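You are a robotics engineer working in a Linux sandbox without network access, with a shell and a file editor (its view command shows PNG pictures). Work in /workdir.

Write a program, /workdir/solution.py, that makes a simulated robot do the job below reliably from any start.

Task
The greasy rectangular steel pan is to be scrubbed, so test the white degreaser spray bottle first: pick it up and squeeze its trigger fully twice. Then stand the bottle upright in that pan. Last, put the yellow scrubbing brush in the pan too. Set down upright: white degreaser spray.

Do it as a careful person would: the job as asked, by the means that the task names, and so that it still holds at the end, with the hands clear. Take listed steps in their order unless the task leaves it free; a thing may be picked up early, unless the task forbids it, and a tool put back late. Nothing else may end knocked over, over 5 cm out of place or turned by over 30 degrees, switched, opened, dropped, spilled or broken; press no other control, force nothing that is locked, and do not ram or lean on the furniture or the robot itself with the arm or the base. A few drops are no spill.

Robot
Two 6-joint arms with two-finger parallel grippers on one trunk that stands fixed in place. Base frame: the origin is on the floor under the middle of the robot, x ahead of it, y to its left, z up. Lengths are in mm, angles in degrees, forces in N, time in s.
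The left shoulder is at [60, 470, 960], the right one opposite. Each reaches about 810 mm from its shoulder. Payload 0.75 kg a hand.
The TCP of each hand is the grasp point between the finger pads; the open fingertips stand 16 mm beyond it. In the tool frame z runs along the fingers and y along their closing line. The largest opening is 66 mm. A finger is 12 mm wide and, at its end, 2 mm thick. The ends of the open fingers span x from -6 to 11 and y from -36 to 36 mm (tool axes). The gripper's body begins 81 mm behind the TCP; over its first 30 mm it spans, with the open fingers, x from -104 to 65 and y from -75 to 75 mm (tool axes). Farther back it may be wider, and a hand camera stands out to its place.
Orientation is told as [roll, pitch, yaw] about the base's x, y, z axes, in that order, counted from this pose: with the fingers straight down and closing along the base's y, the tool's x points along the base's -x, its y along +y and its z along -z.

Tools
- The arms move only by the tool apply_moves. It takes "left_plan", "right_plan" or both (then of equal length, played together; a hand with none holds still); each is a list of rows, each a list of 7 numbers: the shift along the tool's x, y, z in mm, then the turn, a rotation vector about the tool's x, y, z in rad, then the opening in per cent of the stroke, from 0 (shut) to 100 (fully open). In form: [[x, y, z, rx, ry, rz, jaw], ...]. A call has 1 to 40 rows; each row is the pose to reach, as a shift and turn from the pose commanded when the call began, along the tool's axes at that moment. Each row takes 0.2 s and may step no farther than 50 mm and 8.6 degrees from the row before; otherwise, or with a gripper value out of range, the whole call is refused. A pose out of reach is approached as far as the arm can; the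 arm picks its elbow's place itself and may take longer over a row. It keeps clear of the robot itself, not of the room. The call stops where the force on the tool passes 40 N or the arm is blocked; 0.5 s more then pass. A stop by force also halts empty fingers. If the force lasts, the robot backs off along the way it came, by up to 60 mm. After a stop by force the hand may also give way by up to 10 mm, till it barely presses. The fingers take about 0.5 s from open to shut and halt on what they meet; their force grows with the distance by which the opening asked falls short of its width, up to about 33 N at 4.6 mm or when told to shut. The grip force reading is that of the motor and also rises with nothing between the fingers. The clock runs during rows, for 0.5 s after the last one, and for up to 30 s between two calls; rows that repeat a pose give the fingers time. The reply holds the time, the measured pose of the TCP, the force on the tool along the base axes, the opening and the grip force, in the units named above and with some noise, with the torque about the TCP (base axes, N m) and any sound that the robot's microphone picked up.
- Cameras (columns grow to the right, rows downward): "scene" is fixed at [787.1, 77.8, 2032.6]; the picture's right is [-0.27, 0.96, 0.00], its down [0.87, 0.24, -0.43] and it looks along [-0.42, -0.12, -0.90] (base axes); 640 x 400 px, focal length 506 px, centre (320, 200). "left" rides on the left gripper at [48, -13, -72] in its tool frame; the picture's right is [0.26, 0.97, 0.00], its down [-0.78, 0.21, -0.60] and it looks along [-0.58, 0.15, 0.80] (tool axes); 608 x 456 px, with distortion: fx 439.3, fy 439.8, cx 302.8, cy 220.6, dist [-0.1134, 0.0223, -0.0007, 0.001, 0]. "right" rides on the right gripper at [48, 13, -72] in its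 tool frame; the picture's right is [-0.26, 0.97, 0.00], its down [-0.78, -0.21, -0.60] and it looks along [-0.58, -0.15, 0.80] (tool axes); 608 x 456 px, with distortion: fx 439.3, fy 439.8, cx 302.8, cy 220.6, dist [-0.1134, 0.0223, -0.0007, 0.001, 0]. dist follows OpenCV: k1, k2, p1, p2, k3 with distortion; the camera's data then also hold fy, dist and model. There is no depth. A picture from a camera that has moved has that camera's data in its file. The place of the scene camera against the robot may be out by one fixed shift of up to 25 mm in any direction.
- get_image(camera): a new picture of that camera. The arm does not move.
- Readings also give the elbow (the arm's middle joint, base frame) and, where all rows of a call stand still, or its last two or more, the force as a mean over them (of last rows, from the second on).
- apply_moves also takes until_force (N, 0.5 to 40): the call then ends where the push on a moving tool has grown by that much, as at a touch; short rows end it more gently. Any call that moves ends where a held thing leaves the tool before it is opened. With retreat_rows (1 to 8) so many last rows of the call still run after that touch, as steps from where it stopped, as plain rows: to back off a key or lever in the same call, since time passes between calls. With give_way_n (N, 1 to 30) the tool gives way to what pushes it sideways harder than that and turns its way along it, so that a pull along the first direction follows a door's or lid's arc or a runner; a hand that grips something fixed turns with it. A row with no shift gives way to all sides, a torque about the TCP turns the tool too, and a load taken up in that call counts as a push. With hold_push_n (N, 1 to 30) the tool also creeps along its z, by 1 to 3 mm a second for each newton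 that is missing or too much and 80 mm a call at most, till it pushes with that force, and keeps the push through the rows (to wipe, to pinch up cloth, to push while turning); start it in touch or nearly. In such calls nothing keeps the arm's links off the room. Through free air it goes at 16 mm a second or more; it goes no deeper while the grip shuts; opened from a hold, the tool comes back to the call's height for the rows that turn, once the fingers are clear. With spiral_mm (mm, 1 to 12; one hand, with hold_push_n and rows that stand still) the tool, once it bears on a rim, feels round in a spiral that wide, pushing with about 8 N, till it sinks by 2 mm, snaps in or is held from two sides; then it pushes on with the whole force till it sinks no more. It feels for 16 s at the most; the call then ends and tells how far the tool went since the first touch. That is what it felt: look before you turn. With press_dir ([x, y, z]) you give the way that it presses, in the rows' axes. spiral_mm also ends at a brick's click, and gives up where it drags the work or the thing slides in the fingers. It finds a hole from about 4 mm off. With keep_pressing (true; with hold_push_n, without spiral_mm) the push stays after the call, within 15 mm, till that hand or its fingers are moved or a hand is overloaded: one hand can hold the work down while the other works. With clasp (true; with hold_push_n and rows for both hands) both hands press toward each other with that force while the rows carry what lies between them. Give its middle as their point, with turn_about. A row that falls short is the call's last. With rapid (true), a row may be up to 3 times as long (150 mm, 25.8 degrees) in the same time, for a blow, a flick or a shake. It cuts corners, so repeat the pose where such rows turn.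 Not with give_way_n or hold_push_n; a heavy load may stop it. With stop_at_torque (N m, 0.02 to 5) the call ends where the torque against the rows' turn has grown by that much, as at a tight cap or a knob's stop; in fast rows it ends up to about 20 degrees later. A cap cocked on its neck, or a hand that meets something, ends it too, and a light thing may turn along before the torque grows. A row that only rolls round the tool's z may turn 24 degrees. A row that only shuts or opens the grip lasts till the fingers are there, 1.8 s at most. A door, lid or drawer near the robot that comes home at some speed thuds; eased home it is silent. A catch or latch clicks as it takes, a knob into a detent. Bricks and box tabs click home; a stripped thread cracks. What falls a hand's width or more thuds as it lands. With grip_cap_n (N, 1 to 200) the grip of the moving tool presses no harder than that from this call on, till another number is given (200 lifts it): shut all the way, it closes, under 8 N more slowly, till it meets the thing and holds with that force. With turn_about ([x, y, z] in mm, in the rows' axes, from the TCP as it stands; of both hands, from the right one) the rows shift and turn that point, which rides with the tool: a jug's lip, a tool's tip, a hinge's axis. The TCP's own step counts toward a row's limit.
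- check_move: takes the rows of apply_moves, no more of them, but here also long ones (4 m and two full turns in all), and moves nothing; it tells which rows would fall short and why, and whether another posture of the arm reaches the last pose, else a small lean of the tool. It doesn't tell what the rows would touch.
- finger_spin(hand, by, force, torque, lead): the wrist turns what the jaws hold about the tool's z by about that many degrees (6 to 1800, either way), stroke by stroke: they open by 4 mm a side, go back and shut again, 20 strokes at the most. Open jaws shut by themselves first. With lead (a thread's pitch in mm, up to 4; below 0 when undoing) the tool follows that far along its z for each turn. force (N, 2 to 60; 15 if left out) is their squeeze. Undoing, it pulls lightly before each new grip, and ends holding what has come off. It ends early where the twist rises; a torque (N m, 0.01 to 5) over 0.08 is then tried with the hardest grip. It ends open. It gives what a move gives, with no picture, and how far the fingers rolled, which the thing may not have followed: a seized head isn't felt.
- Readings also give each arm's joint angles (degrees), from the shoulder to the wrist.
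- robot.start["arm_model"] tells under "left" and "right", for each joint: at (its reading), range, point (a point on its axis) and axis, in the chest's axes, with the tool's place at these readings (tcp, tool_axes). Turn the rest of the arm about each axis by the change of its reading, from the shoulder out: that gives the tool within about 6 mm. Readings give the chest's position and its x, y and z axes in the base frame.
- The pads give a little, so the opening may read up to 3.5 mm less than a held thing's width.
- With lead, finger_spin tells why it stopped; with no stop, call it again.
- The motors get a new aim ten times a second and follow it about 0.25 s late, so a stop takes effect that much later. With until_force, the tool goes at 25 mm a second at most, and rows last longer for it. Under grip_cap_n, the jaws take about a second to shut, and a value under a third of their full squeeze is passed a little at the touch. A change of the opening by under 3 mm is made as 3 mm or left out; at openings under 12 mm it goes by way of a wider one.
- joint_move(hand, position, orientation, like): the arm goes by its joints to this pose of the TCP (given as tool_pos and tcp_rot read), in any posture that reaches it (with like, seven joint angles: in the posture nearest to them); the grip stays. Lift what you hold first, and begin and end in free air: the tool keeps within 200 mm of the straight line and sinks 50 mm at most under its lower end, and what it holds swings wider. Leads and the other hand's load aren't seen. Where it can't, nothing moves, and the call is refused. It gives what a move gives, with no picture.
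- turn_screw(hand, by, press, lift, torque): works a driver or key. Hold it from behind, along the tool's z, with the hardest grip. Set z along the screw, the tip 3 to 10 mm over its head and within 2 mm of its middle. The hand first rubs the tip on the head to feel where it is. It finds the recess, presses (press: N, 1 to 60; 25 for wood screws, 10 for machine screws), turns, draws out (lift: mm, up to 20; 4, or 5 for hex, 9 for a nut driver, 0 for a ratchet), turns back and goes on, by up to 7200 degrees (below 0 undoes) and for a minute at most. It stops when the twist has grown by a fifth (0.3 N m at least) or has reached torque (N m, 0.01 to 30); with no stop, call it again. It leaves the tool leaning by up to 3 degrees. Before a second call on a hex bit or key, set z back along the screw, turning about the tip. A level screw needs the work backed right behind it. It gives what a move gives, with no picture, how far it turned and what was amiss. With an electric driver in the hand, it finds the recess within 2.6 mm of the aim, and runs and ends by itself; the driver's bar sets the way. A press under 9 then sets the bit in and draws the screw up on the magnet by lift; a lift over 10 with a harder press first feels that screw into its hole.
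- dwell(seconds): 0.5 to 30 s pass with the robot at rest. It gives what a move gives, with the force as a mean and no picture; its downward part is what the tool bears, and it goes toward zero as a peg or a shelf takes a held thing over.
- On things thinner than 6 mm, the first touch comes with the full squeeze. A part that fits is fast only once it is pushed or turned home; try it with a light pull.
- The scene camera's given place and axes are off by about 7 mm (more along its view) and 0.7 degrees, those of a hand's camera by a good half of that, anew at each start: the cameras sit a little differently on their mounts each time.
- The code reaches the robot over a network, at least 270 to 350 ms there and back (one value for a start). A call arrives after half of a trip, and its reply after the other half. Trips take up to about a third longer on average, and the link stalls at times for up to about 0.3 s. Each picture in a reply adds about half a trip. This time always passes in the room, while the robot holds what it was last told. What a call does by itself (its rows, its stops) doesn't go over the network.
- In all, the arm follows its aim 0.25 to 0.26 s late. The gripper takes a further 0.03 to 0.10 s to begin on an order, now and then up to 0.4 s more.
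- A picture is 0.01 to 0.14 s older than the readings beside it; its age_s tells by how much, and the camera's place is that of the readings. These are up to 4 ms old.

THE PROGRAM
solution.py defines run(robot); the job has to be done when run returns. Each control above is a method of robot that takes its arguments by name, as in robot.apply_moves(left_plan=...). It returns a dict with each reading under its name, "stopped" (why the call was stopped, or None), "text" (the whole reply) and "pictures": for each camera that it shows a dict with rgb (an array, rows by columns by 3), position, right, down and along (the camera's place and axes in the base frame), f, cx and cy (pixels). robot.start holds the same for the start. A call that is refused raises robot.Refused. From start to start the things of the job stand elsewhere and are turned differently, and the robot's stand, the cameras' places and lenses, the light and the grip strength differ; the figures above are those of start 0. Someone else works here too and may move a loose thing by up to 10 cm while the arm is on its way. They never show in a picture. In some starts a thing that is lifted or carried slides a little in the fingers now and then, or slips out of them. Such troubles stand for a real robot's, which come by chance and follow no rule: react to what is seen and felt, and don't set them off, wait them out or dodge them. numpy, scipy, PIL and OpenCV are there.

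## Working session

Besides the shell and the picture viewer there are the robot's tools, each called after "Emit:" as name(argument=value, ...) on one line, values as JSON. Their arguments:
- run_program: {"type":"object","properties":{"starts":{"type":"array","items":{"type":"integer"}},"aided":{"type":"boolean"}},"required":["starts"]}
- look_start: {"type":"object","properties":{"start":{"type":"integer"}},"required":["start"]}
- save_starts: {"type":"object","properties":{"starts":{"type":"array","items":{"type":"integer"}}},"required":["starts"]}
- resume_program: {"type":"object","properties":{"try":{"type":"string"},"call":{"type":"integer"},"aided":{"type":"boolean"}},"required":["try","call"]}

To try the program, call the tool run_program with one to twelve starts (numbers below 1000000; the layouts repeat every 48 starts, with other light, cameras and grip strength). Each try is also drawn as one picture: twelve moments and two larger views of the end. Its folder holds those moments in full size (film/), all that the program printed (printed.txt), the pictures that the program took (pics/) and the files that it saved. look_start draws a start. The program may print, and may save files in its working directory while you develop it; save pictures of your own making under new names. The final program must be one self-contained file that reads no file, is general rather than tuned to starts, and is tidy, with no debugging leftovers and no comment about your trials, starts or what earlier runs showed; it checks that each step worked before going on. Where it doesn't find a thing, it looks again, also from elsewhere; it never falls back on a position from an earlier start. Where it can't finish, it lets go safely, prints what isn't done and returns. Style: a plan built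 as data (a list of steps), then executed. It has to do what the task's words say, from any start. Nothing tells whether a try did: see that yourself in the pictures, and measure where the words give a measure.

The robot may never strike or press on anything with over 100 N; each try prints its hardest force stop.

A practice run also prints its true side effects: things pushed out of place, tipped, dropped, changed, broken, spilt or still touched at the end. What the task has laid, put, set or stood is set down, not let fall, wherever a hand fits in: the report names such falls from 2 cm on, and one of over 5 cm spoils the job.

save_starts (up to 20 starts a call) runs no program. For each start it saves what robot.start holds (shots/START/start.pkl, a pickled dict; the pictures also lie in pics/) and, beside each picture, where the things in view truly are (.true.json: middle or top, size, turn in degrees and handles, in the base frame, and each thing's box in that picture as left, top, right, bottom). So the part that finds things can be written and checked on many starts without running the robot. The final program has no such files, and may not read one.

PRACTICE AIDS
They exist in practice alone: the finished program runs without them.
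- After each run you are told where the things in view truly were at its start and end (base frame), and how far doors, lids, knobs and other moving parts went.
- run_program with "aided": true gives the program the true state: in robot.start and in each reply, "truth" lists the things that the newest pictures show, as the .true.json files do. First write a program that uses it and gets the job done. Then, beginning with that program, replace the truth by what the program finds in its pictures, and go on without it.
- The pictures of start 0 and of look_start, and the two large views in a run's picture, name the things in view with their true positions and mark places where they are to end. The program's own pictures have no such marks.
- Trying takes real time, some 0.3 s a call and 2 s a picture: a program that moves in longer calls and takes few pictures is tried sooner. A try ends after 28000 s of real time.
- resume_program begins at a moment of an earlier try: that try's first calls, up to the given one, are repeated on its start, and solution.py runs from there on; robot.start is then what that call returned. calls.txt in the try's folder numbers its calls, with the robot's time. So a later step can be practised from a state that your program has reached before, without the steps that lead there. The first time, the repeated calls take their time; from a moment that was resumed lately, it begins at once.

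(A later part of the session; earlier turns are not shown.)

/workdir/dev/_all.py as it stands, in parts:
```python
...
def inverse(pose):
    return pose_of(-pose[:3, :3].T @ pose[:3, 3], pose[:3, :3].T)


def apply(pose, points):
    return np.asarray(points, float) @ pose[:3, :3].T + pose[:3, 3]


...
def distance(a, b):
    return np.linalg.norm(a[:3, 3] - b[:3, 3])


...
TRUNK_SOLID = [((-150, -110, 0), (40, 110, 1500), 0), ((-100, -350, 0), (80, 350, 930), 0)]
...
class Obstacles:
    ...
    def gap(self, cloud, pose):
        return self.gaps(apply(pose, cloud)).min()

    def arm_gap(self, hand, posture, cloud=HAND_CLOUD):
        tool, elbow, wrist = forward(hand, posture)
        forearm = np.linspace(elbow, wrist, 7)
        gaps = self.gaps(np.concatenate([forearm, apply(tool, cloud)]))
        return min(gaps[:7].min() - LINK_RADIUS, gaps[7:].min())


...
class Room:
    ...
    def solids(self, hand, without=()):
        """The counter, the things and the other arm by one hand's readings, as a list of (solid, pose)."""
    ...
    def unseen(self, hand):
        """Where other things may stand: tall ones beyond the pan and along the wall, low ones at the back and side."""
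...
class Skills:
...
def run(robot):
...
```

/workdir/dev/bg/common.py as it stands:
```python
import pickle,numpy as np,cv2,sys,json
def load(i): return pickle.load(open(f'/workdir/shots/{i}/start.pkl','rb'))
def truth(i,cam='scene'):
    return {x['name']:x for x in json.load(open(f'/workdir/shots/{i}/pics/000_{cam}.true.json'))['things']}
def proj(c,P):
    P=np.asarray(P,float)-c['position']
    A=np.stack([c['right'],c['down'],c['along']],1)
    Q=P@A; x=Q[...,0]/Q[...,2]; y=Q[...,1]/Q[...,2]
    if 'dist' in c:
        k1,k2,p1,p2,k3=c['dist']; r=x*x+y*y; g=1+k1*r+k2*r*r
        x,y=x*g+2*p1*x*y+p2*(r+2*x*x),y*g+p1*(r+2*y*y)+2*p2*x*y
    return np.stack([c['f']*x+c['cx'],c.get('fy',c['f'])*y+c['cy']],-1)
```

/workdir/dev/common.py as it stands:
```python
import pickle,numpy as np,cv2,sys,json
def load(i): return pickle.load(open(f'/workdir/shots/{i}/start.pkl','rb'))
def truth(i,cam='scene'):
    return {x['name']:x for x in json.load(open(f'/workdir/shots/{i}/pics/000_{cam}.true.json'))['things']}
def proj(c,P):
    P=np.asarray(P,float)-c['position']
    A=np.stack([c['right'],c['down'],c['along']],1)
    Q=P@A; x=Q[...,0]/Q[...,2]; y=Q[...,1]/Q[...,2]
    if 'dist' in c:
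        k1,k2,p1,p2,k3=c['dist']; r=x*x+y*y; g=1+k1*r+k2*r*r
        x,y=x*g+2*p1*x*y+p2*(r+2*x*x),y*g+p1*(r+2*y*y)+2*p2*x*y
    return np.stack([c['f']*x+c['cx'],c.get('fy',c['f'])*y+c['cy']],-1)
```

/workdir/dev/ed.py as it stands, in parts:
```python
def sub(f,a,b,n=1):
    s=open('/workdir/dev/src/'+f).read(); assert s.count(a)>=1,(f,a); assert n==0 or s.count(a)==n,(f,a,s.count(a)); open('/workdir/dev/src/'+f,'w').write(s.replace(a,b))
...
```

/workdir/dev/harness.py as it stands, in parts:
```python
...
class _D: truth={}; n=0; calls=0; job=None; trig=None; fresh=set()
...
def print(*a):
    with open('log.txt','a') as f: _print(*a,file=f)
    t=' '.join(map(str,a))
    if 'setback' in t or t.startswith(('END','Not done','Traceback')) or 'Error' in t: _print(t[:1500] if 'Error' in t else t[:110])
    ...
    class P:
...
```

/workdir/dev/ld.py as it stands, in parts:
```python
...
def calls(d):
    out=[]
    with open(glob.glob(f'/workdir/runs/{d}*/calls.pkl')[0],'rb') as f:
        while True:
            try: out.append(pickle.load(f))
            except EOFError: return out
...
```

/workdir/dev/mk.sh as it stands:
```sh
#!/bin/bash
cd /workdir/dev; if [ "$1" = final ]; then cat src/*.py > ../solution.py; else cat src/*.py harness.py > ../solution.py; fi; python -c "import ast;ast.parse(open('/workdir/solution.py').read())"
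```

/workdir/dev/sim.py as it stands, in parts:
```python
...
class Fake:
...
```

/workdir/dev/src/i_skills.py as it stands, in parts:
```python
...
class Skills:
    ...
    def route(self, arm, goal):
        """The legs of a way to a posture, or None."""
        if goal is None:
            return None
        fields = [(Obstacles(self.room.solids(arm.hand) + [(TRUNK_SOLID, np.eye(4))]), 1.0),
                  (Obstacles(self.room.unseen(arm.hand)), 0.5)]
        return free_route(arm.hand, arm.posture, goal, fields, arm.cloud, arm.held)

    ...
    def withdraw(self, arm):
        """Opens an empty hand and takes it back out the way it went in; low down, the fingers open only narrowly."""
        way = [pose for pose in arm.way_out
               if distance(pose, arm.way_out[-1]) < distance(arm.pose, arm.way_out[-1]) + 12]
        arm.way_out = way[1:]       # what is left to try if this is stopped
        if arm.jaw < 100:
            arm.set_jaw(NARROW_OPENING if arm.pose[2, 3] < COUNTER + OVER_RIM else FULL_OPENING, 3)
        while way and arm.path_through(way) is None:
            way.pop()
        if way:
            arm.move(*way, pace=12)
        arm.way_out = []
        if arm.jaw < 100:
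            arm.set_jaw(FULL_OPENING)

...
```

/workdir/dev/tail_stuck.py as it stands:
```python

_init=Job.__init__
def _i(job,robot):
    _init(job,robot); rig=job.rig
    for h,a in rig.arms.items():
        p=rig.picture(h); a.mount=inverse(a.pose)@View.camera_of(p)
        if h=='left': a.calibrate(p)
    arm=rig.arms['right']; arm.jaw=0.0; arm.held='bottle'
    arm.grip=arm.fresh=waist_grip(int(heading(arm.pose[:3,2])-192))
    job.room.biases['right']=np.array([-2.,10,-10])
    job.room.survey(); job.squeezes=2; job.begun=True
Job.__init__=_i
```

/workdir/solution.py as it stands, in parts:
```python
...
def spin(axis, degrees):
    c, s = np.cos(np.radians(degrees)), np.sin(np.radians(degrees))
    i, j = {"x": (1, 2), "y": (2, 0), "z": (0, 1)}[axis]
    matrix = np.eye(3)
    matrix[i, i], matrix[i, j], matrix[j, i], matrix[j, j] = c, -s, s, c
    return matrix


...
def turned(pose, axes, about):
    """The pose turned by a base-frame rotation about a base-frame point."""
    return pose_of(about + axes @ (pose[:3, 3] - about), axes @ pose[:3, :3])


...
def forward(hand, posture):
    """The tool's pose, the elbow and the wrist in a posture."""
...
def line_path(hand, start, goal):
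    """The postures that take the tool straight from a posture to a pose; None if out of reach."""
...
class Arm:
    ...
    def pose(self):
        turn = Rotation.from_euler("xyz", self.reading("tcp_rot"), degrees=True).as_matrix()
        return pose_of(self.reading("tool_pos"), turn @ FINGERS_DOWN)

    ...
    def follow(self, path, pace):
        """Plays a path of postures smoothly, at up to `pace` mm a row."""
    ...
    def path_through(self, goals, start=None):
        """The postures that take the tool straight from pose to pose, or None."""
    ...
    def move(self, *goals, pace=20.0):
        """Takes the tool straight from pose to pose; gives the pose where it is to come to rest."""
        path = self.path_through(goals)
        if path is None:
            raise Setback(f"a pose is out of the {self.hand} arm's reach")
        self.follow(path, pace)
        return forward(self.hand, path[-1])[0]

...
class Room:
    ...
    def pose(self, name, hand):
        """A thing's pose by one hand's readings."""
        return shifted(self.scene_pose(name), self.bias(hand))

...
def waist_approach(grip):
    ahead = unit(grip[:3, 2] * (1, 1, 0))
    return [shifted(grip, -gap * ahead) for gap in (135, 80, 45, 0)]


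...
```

View /workdir/runs/064_start9006/film.png

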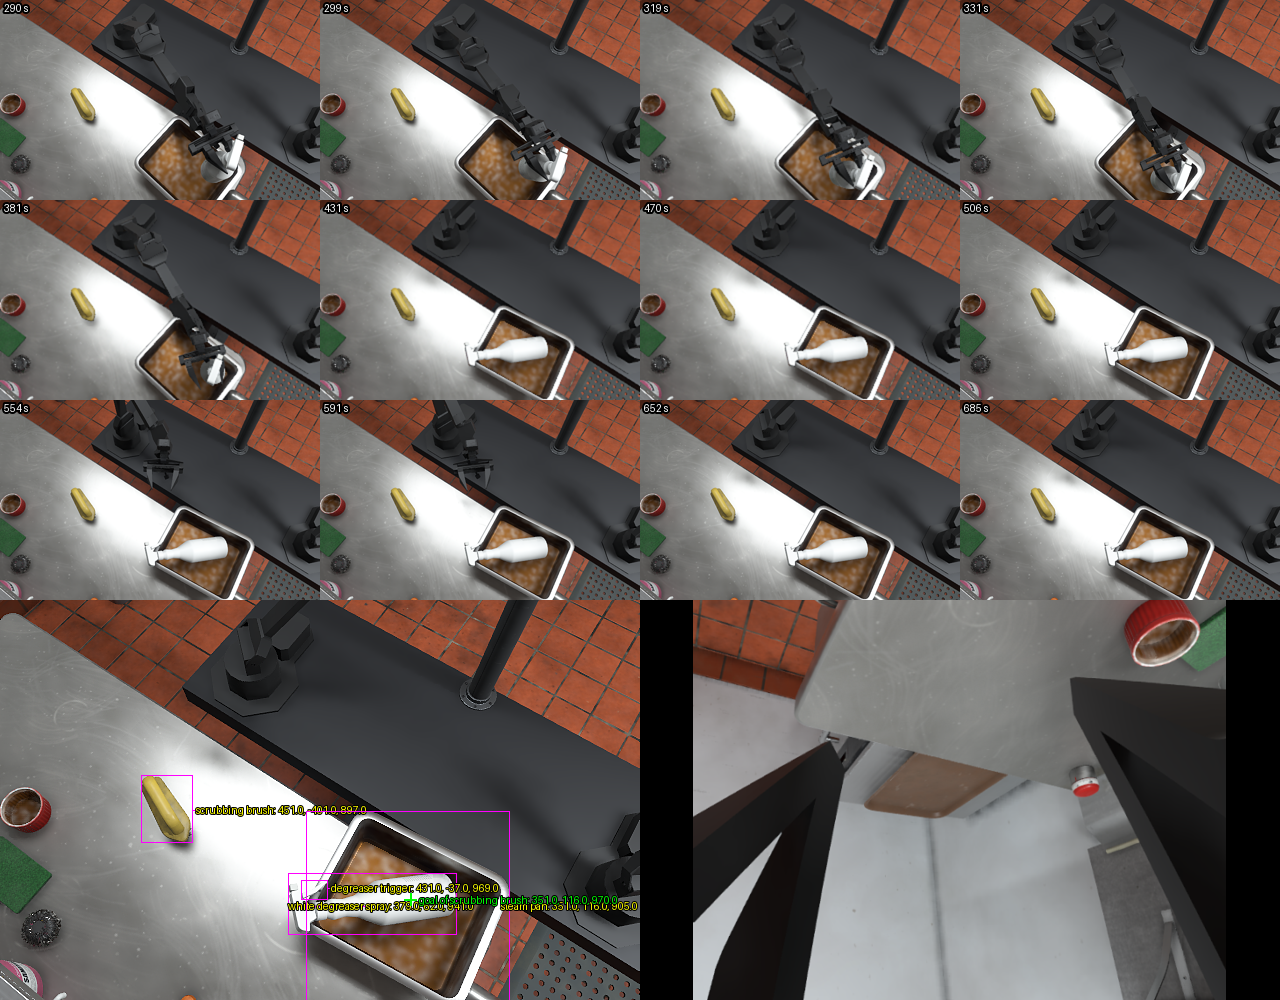

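```bash
cd /workdir/dev; cat > /tmp/s2.py <<'E'
import pickle,sys,glob,os
sys.path.insert(0,'/workdir/dev')
from ld import *
np.set_printoptions(suppress=True,precision=0,linewidth=200)
out=[];N=0
for d in sorted(glob.glob('/workdir/runs/0[3456]*_start*')):
    if not os.path.exists(d+'/calls.pkl') or int(os.path.basename(d)[:3])<40: continue
    f=open(d+'/calls.pkl','rb'); last={}
    while True:
        try: n,name,k,rep,st=pickle.load(f)
        except EOFError: break
        except Exception as e: break
        for h in st:
            if last.get(h) and not st[h][0] and f'{h}_joint angles' in rep:
                q=np.delete(rep[f'{h}_joint angles'],2); N+=1
                out.append((max(abs(q[3]),abs(q[5])),os.path.basename(d),n,last[h],h,q))
            last[h]=st[h][0]
out.sort(key=lambda o:-o[0]); print(N)
for o in out[:14]: print(*o[1:])
E
python /tmp/s2.py
```

```text
314
064_start9006 25 bottle right [  59.   53.   41. -164.   11.  164.]
045_start7014 129 bottle right [  60.   48.   60.  150.   31. -150.]
053_start8075 197 brush right [ 70.  28.  81. -33.  77. 111.]
051_start8028 158 brush right [ 66.  18.  98. -31.  67. 110.]
042_start4076 187 brush right [ 66.  24.  89. -34.  69. 110.]
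041_start2052 162 brush right [ 69.  24.  89. -32.  74. 110.]
042_start4069 293 brush left [ 59.  14. 108. -49.  61. 110.]
053_start8082 294 brush left [ 58.  24.  94. -47.  68. 110.]
040_start2035 155 brush right [ 64.  21.  94. -35.  70. 109.]
053_start8101 294 brush right [ 65.  25.  86. -32.  72. 107.]
044_start6045 185 brush right [ 64.  25.  86. -31.  73. 106.]
053_start8098 211 brush left [  19.    9.  117.   59.   44. -105.]
051_start7018 143 brush right [ 65.  26.  85. -32.  75. 105.]
040_start3034 131 brush right [ 65.  26.  84. -32.  74. 105.]
```

```bash
cd /workdir/dev; python - <<'E'
from ed import *
sub('i_skills.py','''        while way and arm.path_through(way) is None:
            way.pop()
        if way:
            arm.move(*way, pace=12)
''','''        # Where a joint's limit bars the way, the hand goes it a little turned, or else as far as it can.
        ways = ([turned(pose, spin("z", turn), pose[:3, 3]) for pose in way[:count]]
                for count in range(len(way), 0, -1) for turn in (0, -6, 6, -12, 12))
        if path := next(filter(None, map(arm.path_through, ways)), None):
            arm.follow(path, 12)
''')
E
python lint.py | grep -v shadows
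cat > /tmp/w.py <<'E'
import sys; sys.path.insert(0,'/workdir/dev')
from ld import *
np.set_printoptions(suppress=True,precision=0,linewidth=200)
for q in ([58.8,53.1,41.2,-163.6,11.,164.],[60,48,60,168,25,-168],[60,48,60,-171,25,171]):
    q=np.array(q,float); P=forward('right',q)[0]; way=waist_approach(P)[-2::-1]
    for turn in (0,-6,6,-12,12):
        path=[q]
        for g in way:
            leg=line_path('right',path[-1],turned(g,spin('z',turn),g[:3,3]))
            if leg is None: path=None; break
            path+=leg[1:]
        print(turn,None if path is None else path[-1])
E
python /tmp/w.py; ./mk.sh; cat tail_stuck.py >> ../solution.py
```

```text
unused in anywhere {'pose'}
once []
long [] lines 2337
0 None
-6 [  62.   24.   93. -158.   36.  161.]
6 None
-12 [  65.   25.   92. -145.   39.  150.]
12 None
0 None
-6 None
6 [  56.   25.  103.  158.   46. -162.]
-12 None
12 [  53.   26.  101.  147.   49. -154.]
0 None
-6 [  64.   25.  103. -161.   46.  164.]
6 None
-12 [  67.   26.  101. -149.   49.  155.]
12 None
```

Emit:
resume_program(try="055_start9006", call=99, aided=true)

```text
start 9006: the program ran to its end; ended at 480 s after 85 calls; force stops 0; side effects: none; picture: runs/065_start9006/film.png
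truly, at the start (base frame, mm): white degreaser spray middle [597.0, -184.0, 1010.0], turned -33.0 degrees; degreaser trigger middle [568.0, -166.0, 1120.0], turned to -0.0 degrees (shut 0.0, open 22.0); gastro pan top [428.0, 98.0, 859.0], turned 82.0 degrees; scrubbing brush middle [451.0, -401.0, 897.0], turned 68.0 degrees; steam pan middle [428.0, 98.0, 905.0], turned 82.0 degrees; sponge middle [700.0, 505.0, 871.0]
truly, at the end (base frame, mm): white degreaser spray middle [434.0, 170.0, 1014.0], turned 0.0 degrees; gastro pan top [428.0, 98.0, 859.0], turned 82.0 degrees; scrubbing brush middle [419.0, 41.0, 901.0], turned 24.0 degrees; steam pan middle [428.0, 98.0, 905.0], turned 82.0 degrees
truly, parts that move: degreaser trigger turns from 0 (shut) to 22 (open) degrees: -0 at the start, -0 to -0 on the way, -0 at the end; dish soap pump slides from 0 (shut) to 20 (open) mm: -0 at the start, -0 to -0 on the way, -0 at the end
slide bottle 8 0
  setback: a pose is out of the right arm's reach
  setback: a pose is out of the right arm's reach
END calls 85 pics 28 t 479.1 cpu 30
```

```bash
cd /workdir/dev; export OMP_NUM_THREADS=1 OPENBLAS_NUM_THREADS=1; (timeout 560 python sim.py "range(100,148,3)" 1 > /tmp/f1.txt 2>&1 &  timeout 560 python sim.py "range(101,148,3)" 1 > /tmp/f2.txt 2>&1 & wait); cat /tmp/f1.txt /tmp/f2.txt | cut -c1-200
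```

```text
100 OK  45s (8, 'bottle:l:None') 590 580 sing 0 moved bottle rbo slide rbo rbr pivot-22 lbr | the bottle has been moved*1; the bottle has slid in the fingers*1; the brush has turned in the fingers*1;
103 OK  20s (8, 'bottle:l:None') 542 572 sing 0 rbo lbr |
106 OK  21s (8, 'bottle:l:None') 570 572 sing 0 moved brush rbo rbr lbr pivot-22 | the brush has turned in the fingers*1;
109 OK  34s (9, 'bottle:r:None') 469 560 sing 0 moved pan rbo lbo rbr pivot22 lbr | the brush has turned in the fingers*1;
112 OK  31s (9, 'bottle:l:None') 549 582 sing 0 rbo slide rbo rbr pivot22 | the bottle has slid in the fingers*1; the brush has turned in the fingers*1;
115 OK  28s (8, 'bottle:l:None') 501 575 sing 0 moved brush rbo rbo rbr pivot-22 lbr | the brush has turned in the fingers*1;
118 OK  15s (5, 'bottle:r:brush') 525 573 sing 0 moved pan rbo rbr pivot-22 | the brush has turned in the fingers*1;
121 OK  19s (7, 'bottle:l:None') 545 566 sing 0 moved bottle rbo rbr | the bottle has been moved*1;
124 OK  20s (6, 'bottle:l:None') 573 572 sing 0 rbo rbr lbr |
127 OK  15s (7, 'bottle:l:None') 554 566 sing 0 moved pan rbo rbr |
130 OK  27s (7, 'bottle:l:None') 544 595 sing 0 rbo rbr pivot-22 lbr | the brush has turned in the fingers*1;
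133 OK  21s (8, 'bottle:l:None') 488 601 sing 0 moved brush rbo rbr lbr |
136 OK  23s (9, 'bottle:l:None') 552 588 sing 0 moved bottle rbo rbr pivot-22 | the bottle has been moved*1; the brush has turned in the fingers*1;
139 OK  32s (9, 'bottle:l:None') 550 575 sing 0 rbo slide rbo rbr pivot-22 rbr | the bottle has slid in the fingers*1; the brush has turned in the fingers*1;
142 OK  22s (9, 'bottle:l:None') 542 578 sing 0 moved pan rbo rbr pivot22 rbr | the brush has turned in the fingers*1;
145 OK  18s (7, 'bottle:l:None') 496 572 sing 0 moved brush rbo rbr lbr |
101 OK  24s (8, 'bottle:r:None') 492 538 sing 0 moved bottle lbo rbr pivot22 lbr | the brush has turned in the fingers*1;
104 OK  33s (8, 'bottle:l:None') 562 573 sing 0 rbo slide moved brush rbo rbr pivot-22 lbr | the bottle has slid in the fingers*1; the brush has turned in the fingers*1;
107 OK  18s (6, 'bottle:l:None') 545 572 sing 0 rbo rbr pivot-22 lbr | the brush has turned in the fingers*1;
110 OK  16s (7, 'bottle:l:None') 549 562 sing 0 moved brush rbo rbr pivot22 | the brush has turned in the fingers*1;
113 OK  29s (7, 'bottle:l:None') 556 586 sing 0 rbo rbo rbr pivot-22 | the brush has turned in the fingers*1;
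116 OK  26s (6, 'pan:r:None') 570 575 sing 0 rbo rbr |
119 OK  29s (7, 'bottle:l:None') 494 572 sing 0 rbo slide rbo rbr lbr |
122 OK  16s (7, 'pan:r:None') 551 587 sing 0 rbo rbr pivot-22 | the brush has turned in the fingers*1;
125 OK  27s (-3, 'pan:r:bottle') 561 564 sing 0 moved brush rbo slide rbo rbr pivot-22 rbr | the bottle has slid in the fingers*1; the brush has turned in the fingers*1;
128 OK  35s (8, 'bottle:l:None') 542 561 sing 0 rbo rbo lbo rbr pivot-22 lbr | the brush has turned in the fingers*1;
131 OK  23s (2, 'pan:l:None') 555 575 sing 0 rbo slide rbo rbr pivot-22 lbr | the brush has turned in the fingers*1;
134 OK  33s (-16, 'bottle:r:None') 508 571 sing 0 moved pan rbo lbo rbr pivot-22 lbr | the brush has turned in the fingers*1;
137 OK  13s (7, 'bottle:r:None') 523 582 sing 0 lbo lbr pivot-22 | the brush has turned in the fingers*1;
140 OK  27s (9, 'bottle:l:None') 540 572 sing 0 rbo rbo rbr pivot22 lbr | the brush has turned in the fingers*1;
143 OK  22s (7, 'pan:r:None') 551 578 sing 0 moved bottle rbo rbr pivot-22 rbr | the bottle has been moved*1; the brush has turned in the fingers*1;
146 OK  22s (6, 'bottle:r:None') 490 589 sing 0 lbo rbr lbr pivot-22 | the brush has turned in the fingers*1;
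```

```bash
cd /workdir/dev; cat > /tmp/g.py <<'E'
import sys; sys.path.insert(0,'/workdir/dev'); sys.argv=['x']
import sim
from sim import *
go=Fake.go
def g(s,h,q):
    b=s.gap; go(s,h,q)
    if s.gap!=b and s.gap[0]<2:
        st=[f.name for f in traceback.extract_stack() if f.filename.endswith('_all.py')]
        sys.__stdout__.write(f"{s.gap} {st[1:]} {apply(inverse(s.T['bottle']),forward(h,q)[0][:3,3])} open {s.open[h]} held {[v and v[0] for v in s.held.values()]}\n")
Fake.go=g
for seed in (134,125):
    f=Fake(seed,True)
    with contextlib.redirect_stdout(io.StringIO()): run(f)
E
python /tmp/g.py | cut -c1-220
```

```text
(-9, 'bottle:r:None') ['take_bottle', 'take', 'travel', 'swing', 'call'] [ 22. -46. 288.] open 66.0 held [None, None]
(-12, 'bottle:r:None') ['take_bottle', 'take', 'travel', 'swing', 'call'] [ 25. -58. 296.] open 66.0 held [None, None]
(-16, 'bottle:r:None') ['take_bottle', 'take', 'travel', 'swing', 'call'] [ 27. -70. 303.] open 66.0 held [None, None]
(-2, 'pan:r:bottle') ['present_trigger', 'regrips_bottle', 'put_aside', 'carry', 'follow', 'call'] [  4.  -1. 249.] open 32 held [None, 'bottle']
(-3, 'pan:r:bottle') ['present_trigger', 'regrips_bottle', 'put_aside', 'carry', 'follow', 'call'] [  4.  -1. 249.] open 32 held [None, 'bottle']
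```

```bash
cd /workdir/dev; cat > /tmp/g2.py <<'E'
import sys; sys.path.insert(0,'/workdir/dev'); sys.argv=['x']
import sim
from sim import *
W=sys.__stdout__.write
wd=Skills.withdraw
def w(sk,arm):
    if arm.way_out:
        n=len(arm.way_out); q=arm.posture; P=arm.pose; wd(sk,arm)
        W(f"withdraw {arm.hand} n={n} from {q} to {arm.posture} moved {distance(P,arm.pose):.0f} at {P[:3,3]}\n")
    else: wd(sk,arm)
Skills.withdraw=w
lt=Skills.legs_to
def l(sk,arm,goal):
    legs=lt(sk,arm,goal); O=Obstacles(sk.room.solids(arm.hand))
    W(f"route {arm.hand} {arm.held} "+' | '.join(f"{leg[-1]} gaps {O.arm_gap(arm.hand,leg[0],arm.cloud):.0f},{min(O.arm_gap(arm.hand,q,arm.cloud) for q in leg):.0f}" for leg in legs)+"\n"); return legs
Skills.legs_to=l
for seed in (134,125):
    f=Fake(seed,True); W(f"--- {seed} err {f.err}\n")
    with contextlib.redirect_stdout(io.StringIO()): run(f)
E
python /tmp/g2.py | cut -c1-220 | awk '/^---/{n=0} {n++} n<13'
```

```text
--- 134 err [15. -1.  0.]
route right None [-40. -42. 100.   0.  95.   0.] gaps 84,84
route left None [-40. -42. 100.   0.  95.   0.] gaps 201,197
route right None [ 40.   7. 128.   7. -54.  -5.] gaps 330,44
route right bottle [ 76.  22.  92.  77. -81. -66.] gaps 60,43
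withdraw right n=3 from [ 76.  28.  97.  76. -83. -55.] to [ 94.  26. 100.  86. -98. -56.] moved 135 at [ 362.  -41. 1052.]
route right None [-40. -42. 100.   0.  95.   0.] gaps 88,-15
route left None [ 63.  -5. 141.  47. -66. -31.] gaps 304,53 | [ 81.   7. 129.  47. -66. -31.] gaps 54,54
route left bottle [ 40.  22.  90. -77. -74.  65.] gaps 60,41
route right None [ 23.  17.  69.  72.  90. -86.] gaps 331,80
withdraw right n=3 from [ 36.  19.  69.  71.  76. -83.] to [ 22.  16.  72.  72.  89. -87.] moved 107 at [ 357.  -26. 1175.]
route right None [-40. -42. 100.   0.  95.   0.] gaps 80,80
--- 125 err [-35. -38.   0.]
route left None [-40. -42. 100.   0.  95.   0.] gaps 293,293
route right None [-40. -42. 100.   0.  95.   0.] gaps 134,132
route right None [ 49. -11. 126.  69. -68. -58.] gaps 330,48 | [ 49.   2. 135.  63. -77. -37.] gaps 82,48
route right bottle [ 32.  11.  88.  71. -49. -70.] gaps 60,60 | [ 57.  22.  77. -35. -20.  36.] gaps 117,36
route left None [ 21. -30. 105.  52.  52. -53.] gaps 331,80
withdraw left n=3 from [ 35. -14.  96.  49.  38. -50.] to [ 19. -30. 107.  58.  53. -58.] moved 107 at [ 378.  137. 1250.]
route left None [-40. -42. 100.   0.  95.   0.] gaps 82,82
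route right bottle [  3.  22.  65. -83. -57.  90.] gaps -3,-3 | [  3.  20.  87. -71. -62.  67.] gaps 136,60
withdraw right n=3 from [  3.  29.  96. -63. -69.  49.] to [-14.  21. 110. -74. -84.  48.] moved 135 at [ 603. -278. 1052.]
route right None [ -5.   5. 131. -51. -68.  33.] gaps 66,46
route right bottle [  9.   8.  92. -61. -35.  60.] gaps 60,60 | [ 57.  18.  82.  25. -20. -26.] gaps 120,36
```

```bash
cd /workdir/dev; python - <<'E'
from ed import *
sub('i_skills.py','''        fields = [(Obstacles(self.room.solids(arm.hand) + [(TRUNK_SOLID, np.eye(4))]), 1.0),
                  (Obstacles(self.room.unseen(arm.hand)), 0.5)]''','''        fields = [(Obstacles(self.room.solids(arm.hand)), 1.0), (Obstacles([(TRUNK_SOLID, np.eye(4))]), 1.0),
                  (Obstacles(self.room.unseen(arm.hand)), 0.5)]''')
E
python /tmp/g2.py | cut -c1-220 | awk '/^---/{n=0} {n++} n<9' | head -9
export OMP_NUM_THREADS=1 OPENBLAS_NUM_THREADS=1; (timeout 480 python sim.py "range(102,160,3)" 1 > /tmp/f1.txt 2>&1 &  timeout 480 python sim.py "[134,128,109]+list(range(148,196,3))" 1 > /tmp/f2.txt 2>&1 & wait); cat /tmp/f1.txt /tmp/f2.txt | sed 's/the brush has turned in the fingers/piv/; s/the bottle has slid in the fingers/slid/' | cut -c1-170
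```

```text
--- 134 err [15. -1.  0.]
route right None [-40. -42. 100.   0.  95.   0.] gaps 84,84
route left None [-40. -42. 100.   0.  95.   0.] gaps 201,197
route right None [ 40.   7. 128.   7. -54.  -5.] gaps 330,44
route right bottle [ 76.  22.  92.  77. -81. -66.] gaps 60,43
withdraw right n=3 from [ 76.  28.  97.  76. -83. -55.] to [ 94.  26. 100.  86. -98. -56.] moved 135 at [ 362.  -41. 1052.]
route right None [ 94.  14. 112.  86. -98. -56.] gaps 88,88 | [ 76. -42. 100.   0.  95.   0.] gaps 90,68 | [-40. -42. 100.   0.  95.   0.] gaps 287,282
route left None [ 63.  -5. 141.  47. -66. -31.] gaps 304,53 | [ 81.   7. 129.  47. -66. -31.] gaps 54,54
--- 125 err [-35. -38.   0.]
102 OK  13s (8, 'bottle:l:None') 536 575 sing 0 rbo rbr |
105 OK  16s (9, 'bottle:l:None') 548 580 sing 0 rbo lbr pivot-22 | piv*1;
108 OK  28s (3, 'pan:l:None') 578 561 sing 0 moved bottle rbo rbr pivot-22 lbr | the bottle has been moved*1; piv*1;
111 OK  27s (7, 'bottle:l:None') 537 577 sing 0 rbo rbo rbr pivot-22 lbr | piv*1;
114 OK  29s (1, 'pan:l:None') 492 572 sing 0 moved bottle rbo rbr pivot-22 lbr | the bottle has been moved*1; piv*1;
117 OK  32s (7, 'bottle:l:None') 530 583 sing 0 rbo moved brush rbo rbr lbr pivot22 lbr | piv*1;
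120 OK  16s (8, 'bottle:l:None') 546 586 sing 0 rbo lbr pivot-22 | piv*1;
123 OK  40s (7, 'bottle:l:None') 572 560 sing 0 rbo slide rbo rbr pivot-22 rbr | slid*1; piv*1;
126 OK  49s (7, 'bottle:l:None') 592 565 sing 0 rbo slide rbo rbr | slid*1;
129 OK  22s (9, 'bottle:l:None') 540 592 sing 0 rbo rbr lbr |
132 OK  20s (7, 'bottle:l:None') 566 569 sing 0 moved bottle rbo rbr pivot22 lbr | piv*1;
135 OK  14s (7, 'bottle:l:None') 542 557 sing 0 moved brush rbo rbr |
138 OK  20s (8, 'bottle:l:None') 553 572 sing 0 moved pan rbo rbr pivot-22 rbr | piv*1;
141 OK  27s (4, 'pan:l:None') 535 580 sing 0 rbo slide rbo rbr lbr pivot-22 | piv*1;
144 OK  31s (6, 'pan:r:None') 557 559 sing 0 rbo slide rbo rbr | slid*1;
147 OK  16s (9, 'bottle:l:None') 556 564 sing 0 rbo rbr pivot22 | piv*1;
150 OK  13s (8, 'bottle:l:None') 537 547 sing 0 rbo rbr pivot22 | piv*1;
153 OK  16s (8, 'bottle:l:None') 549 580 sing 0 rbo lbr pivot-22 | piv*1;
156 OK  38s (2, 'pan:l:None') 581 588 sing 10 rbo slide rbo rbr pivot-22 lbr | piv*1;
134 OK  36s (7, 'bottle:r:None') 508 571 sing 0 moved pan rbo lbo rbr pivot-22 lbr | piv*1;
128 OK  36s (8, 'bottle:l:None') 542 561 sing 0 rbo rbo lbo rbr pivot-22 lbr | piv*1;
109 OK  34s (9, 'bottle:r:None') 469 560 sing 0 moved pan rbo lbo rbr pivot22 lbr | piv*1;
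148 OK  21s (8, 'bottle:l:None') 532 590 sing 0 rbo rbr pivot22 lbr | piv*1;
151 OK  19s (8, 'bottle:l:None') 553 578 sing 0 rbo lbr pivot22 lbr | piv*1;
154 OK  22s (9, 'bottle:l:None') 572 572 sing 0 rbo slide rbr pivot-22 lbr | piv*1;
157 OK  36s (8, 'bottle:l:None') 492 575 sing 0 moved pan rbo slide rbo rbr pivot-22 lbr | piv*1;
160 OK  20s (8, 'bottle:l:None') 549 594 sing 0 moved bottle rbo rbr pivot-22 | the bottle has been moved*1; piv*1;
163 OK  27s (9, 'bottle:l:None') 555 569 sing 0 moved pan rbo rbr pivot22 lbr | piv*1;
166 OK  18s (8, 'bottle:l:None') 488 561 sing 0 rbo rbr pivot22 | piv*1;
169 OK  21s (6, 'pan:r:None') 546 581 sing 0 moved brush rbo rbr pivot-22 rbr | piv*1;
172 OK  26s (8, 'bottle:l:None') 561 572 sing 0 moved bottle rbo rbr lbr | the bottle has been moved*1;
175 OK  22s (6, 'pan:r:None') 561 577 sing 0 rbo slide rbr pivot-22 rbr | piv*1;
178 OK  27s (9, 'bottle:l:None') 531 596 sing 0 moved bottle rbo rbr lbr pivot-22 | the bottle has been moved*1; piv*1;
181 OK  20s (9, 'bottle:l:None') 488 598 sing 0 rbo rbr pivot-22 lbr | piv*1;
184 OK  18s (8, 'bottle:l:None') 543 576 sing 0 moved brush rbo rbr |
187 OK  32s (7, 'bottle:l:None') 567 570 sing 0 rbo rbr pivot-22 rbr | piv*1;
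190 OK  18s (6, 'bottle:l:None') 549 562 sing 0 moved brush rbo rbr |
```

View /workdir/runs/055_start9051/film.png

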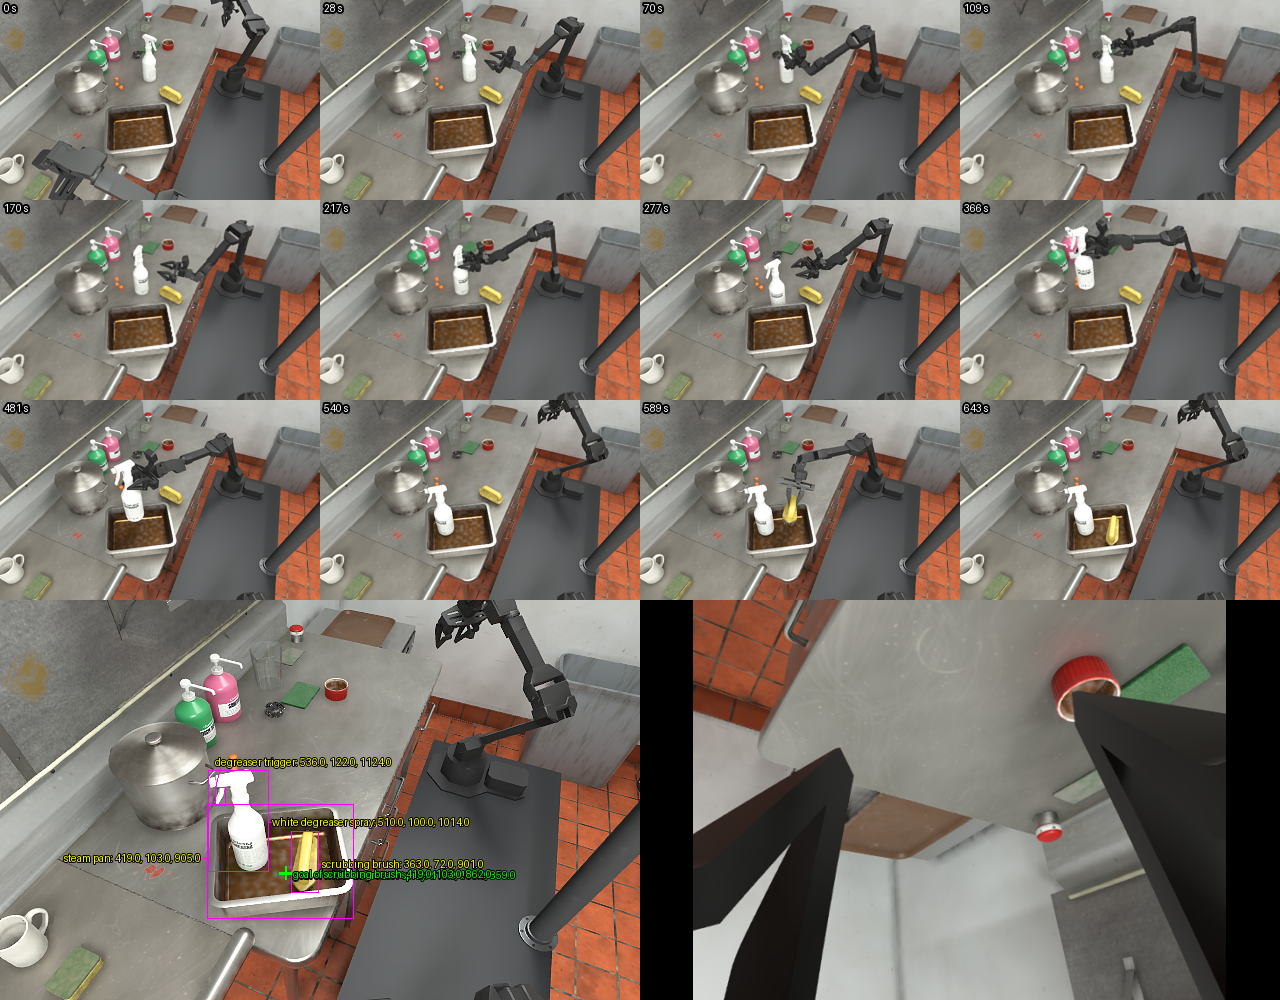

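```bash
cd /workdir/runs/055_start9051; python - <<'E'
import glob,cv2,numpy as np,os
fs=sorted(glob.glob('pics/*_scene.png'))[:20]
ims=[]
for f in fs:
    im=cv2.resize(cv2.imread(f),(320,200),interpolation=cv2.INTER_AREA); cv2.putText(im,os.path.basename(f)[:3],(4,16),0,.6,(0,0,255),2); ims.append(im)
while len(ims)%4: ims.append(ims[0]*0)
cv2.imwrite('/workdir/dev/h.png',np.vstack([np.hstack(ims[i:i+4]) for i in range(0,len(ims),4)]))
E
```

```text
(no output)
```

View /workdir/dev/h.png

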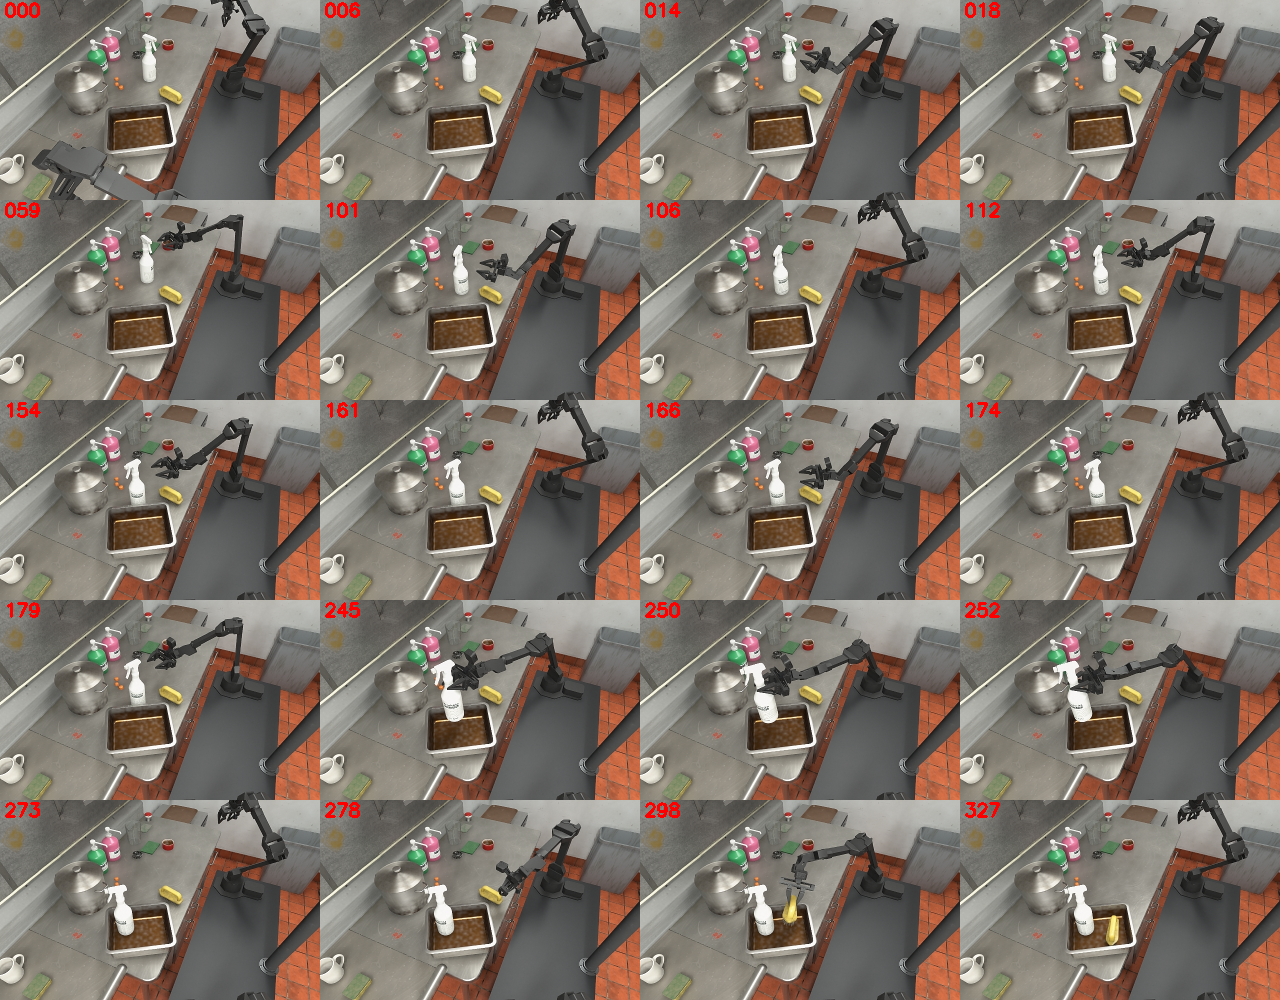

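```bash
cd /workdir/dev; python lint.py | grep -v shadows; ./mk.sh final; rm -rf src_final2; cp -r src src_final2; md5sum ../solution.py; python -c "
for s in (9102,9138,9109,9114,9119,9124,9129,9134,9139,9144,9149,9154): print(s,s%48,end='; ')"
```

```text
unused in anywhere {'pose'}
once []
long [] lines 2337
cfbe173a89899ee5c8cdb0539f5b234f  ../solution.py
9102 30; 9138 18; 9109 37; 9114 42; 9119 47; 9124 4; 9129 9; 9134 14; 9139 19; 9144 24; 9149 29; 9154 34; 
```

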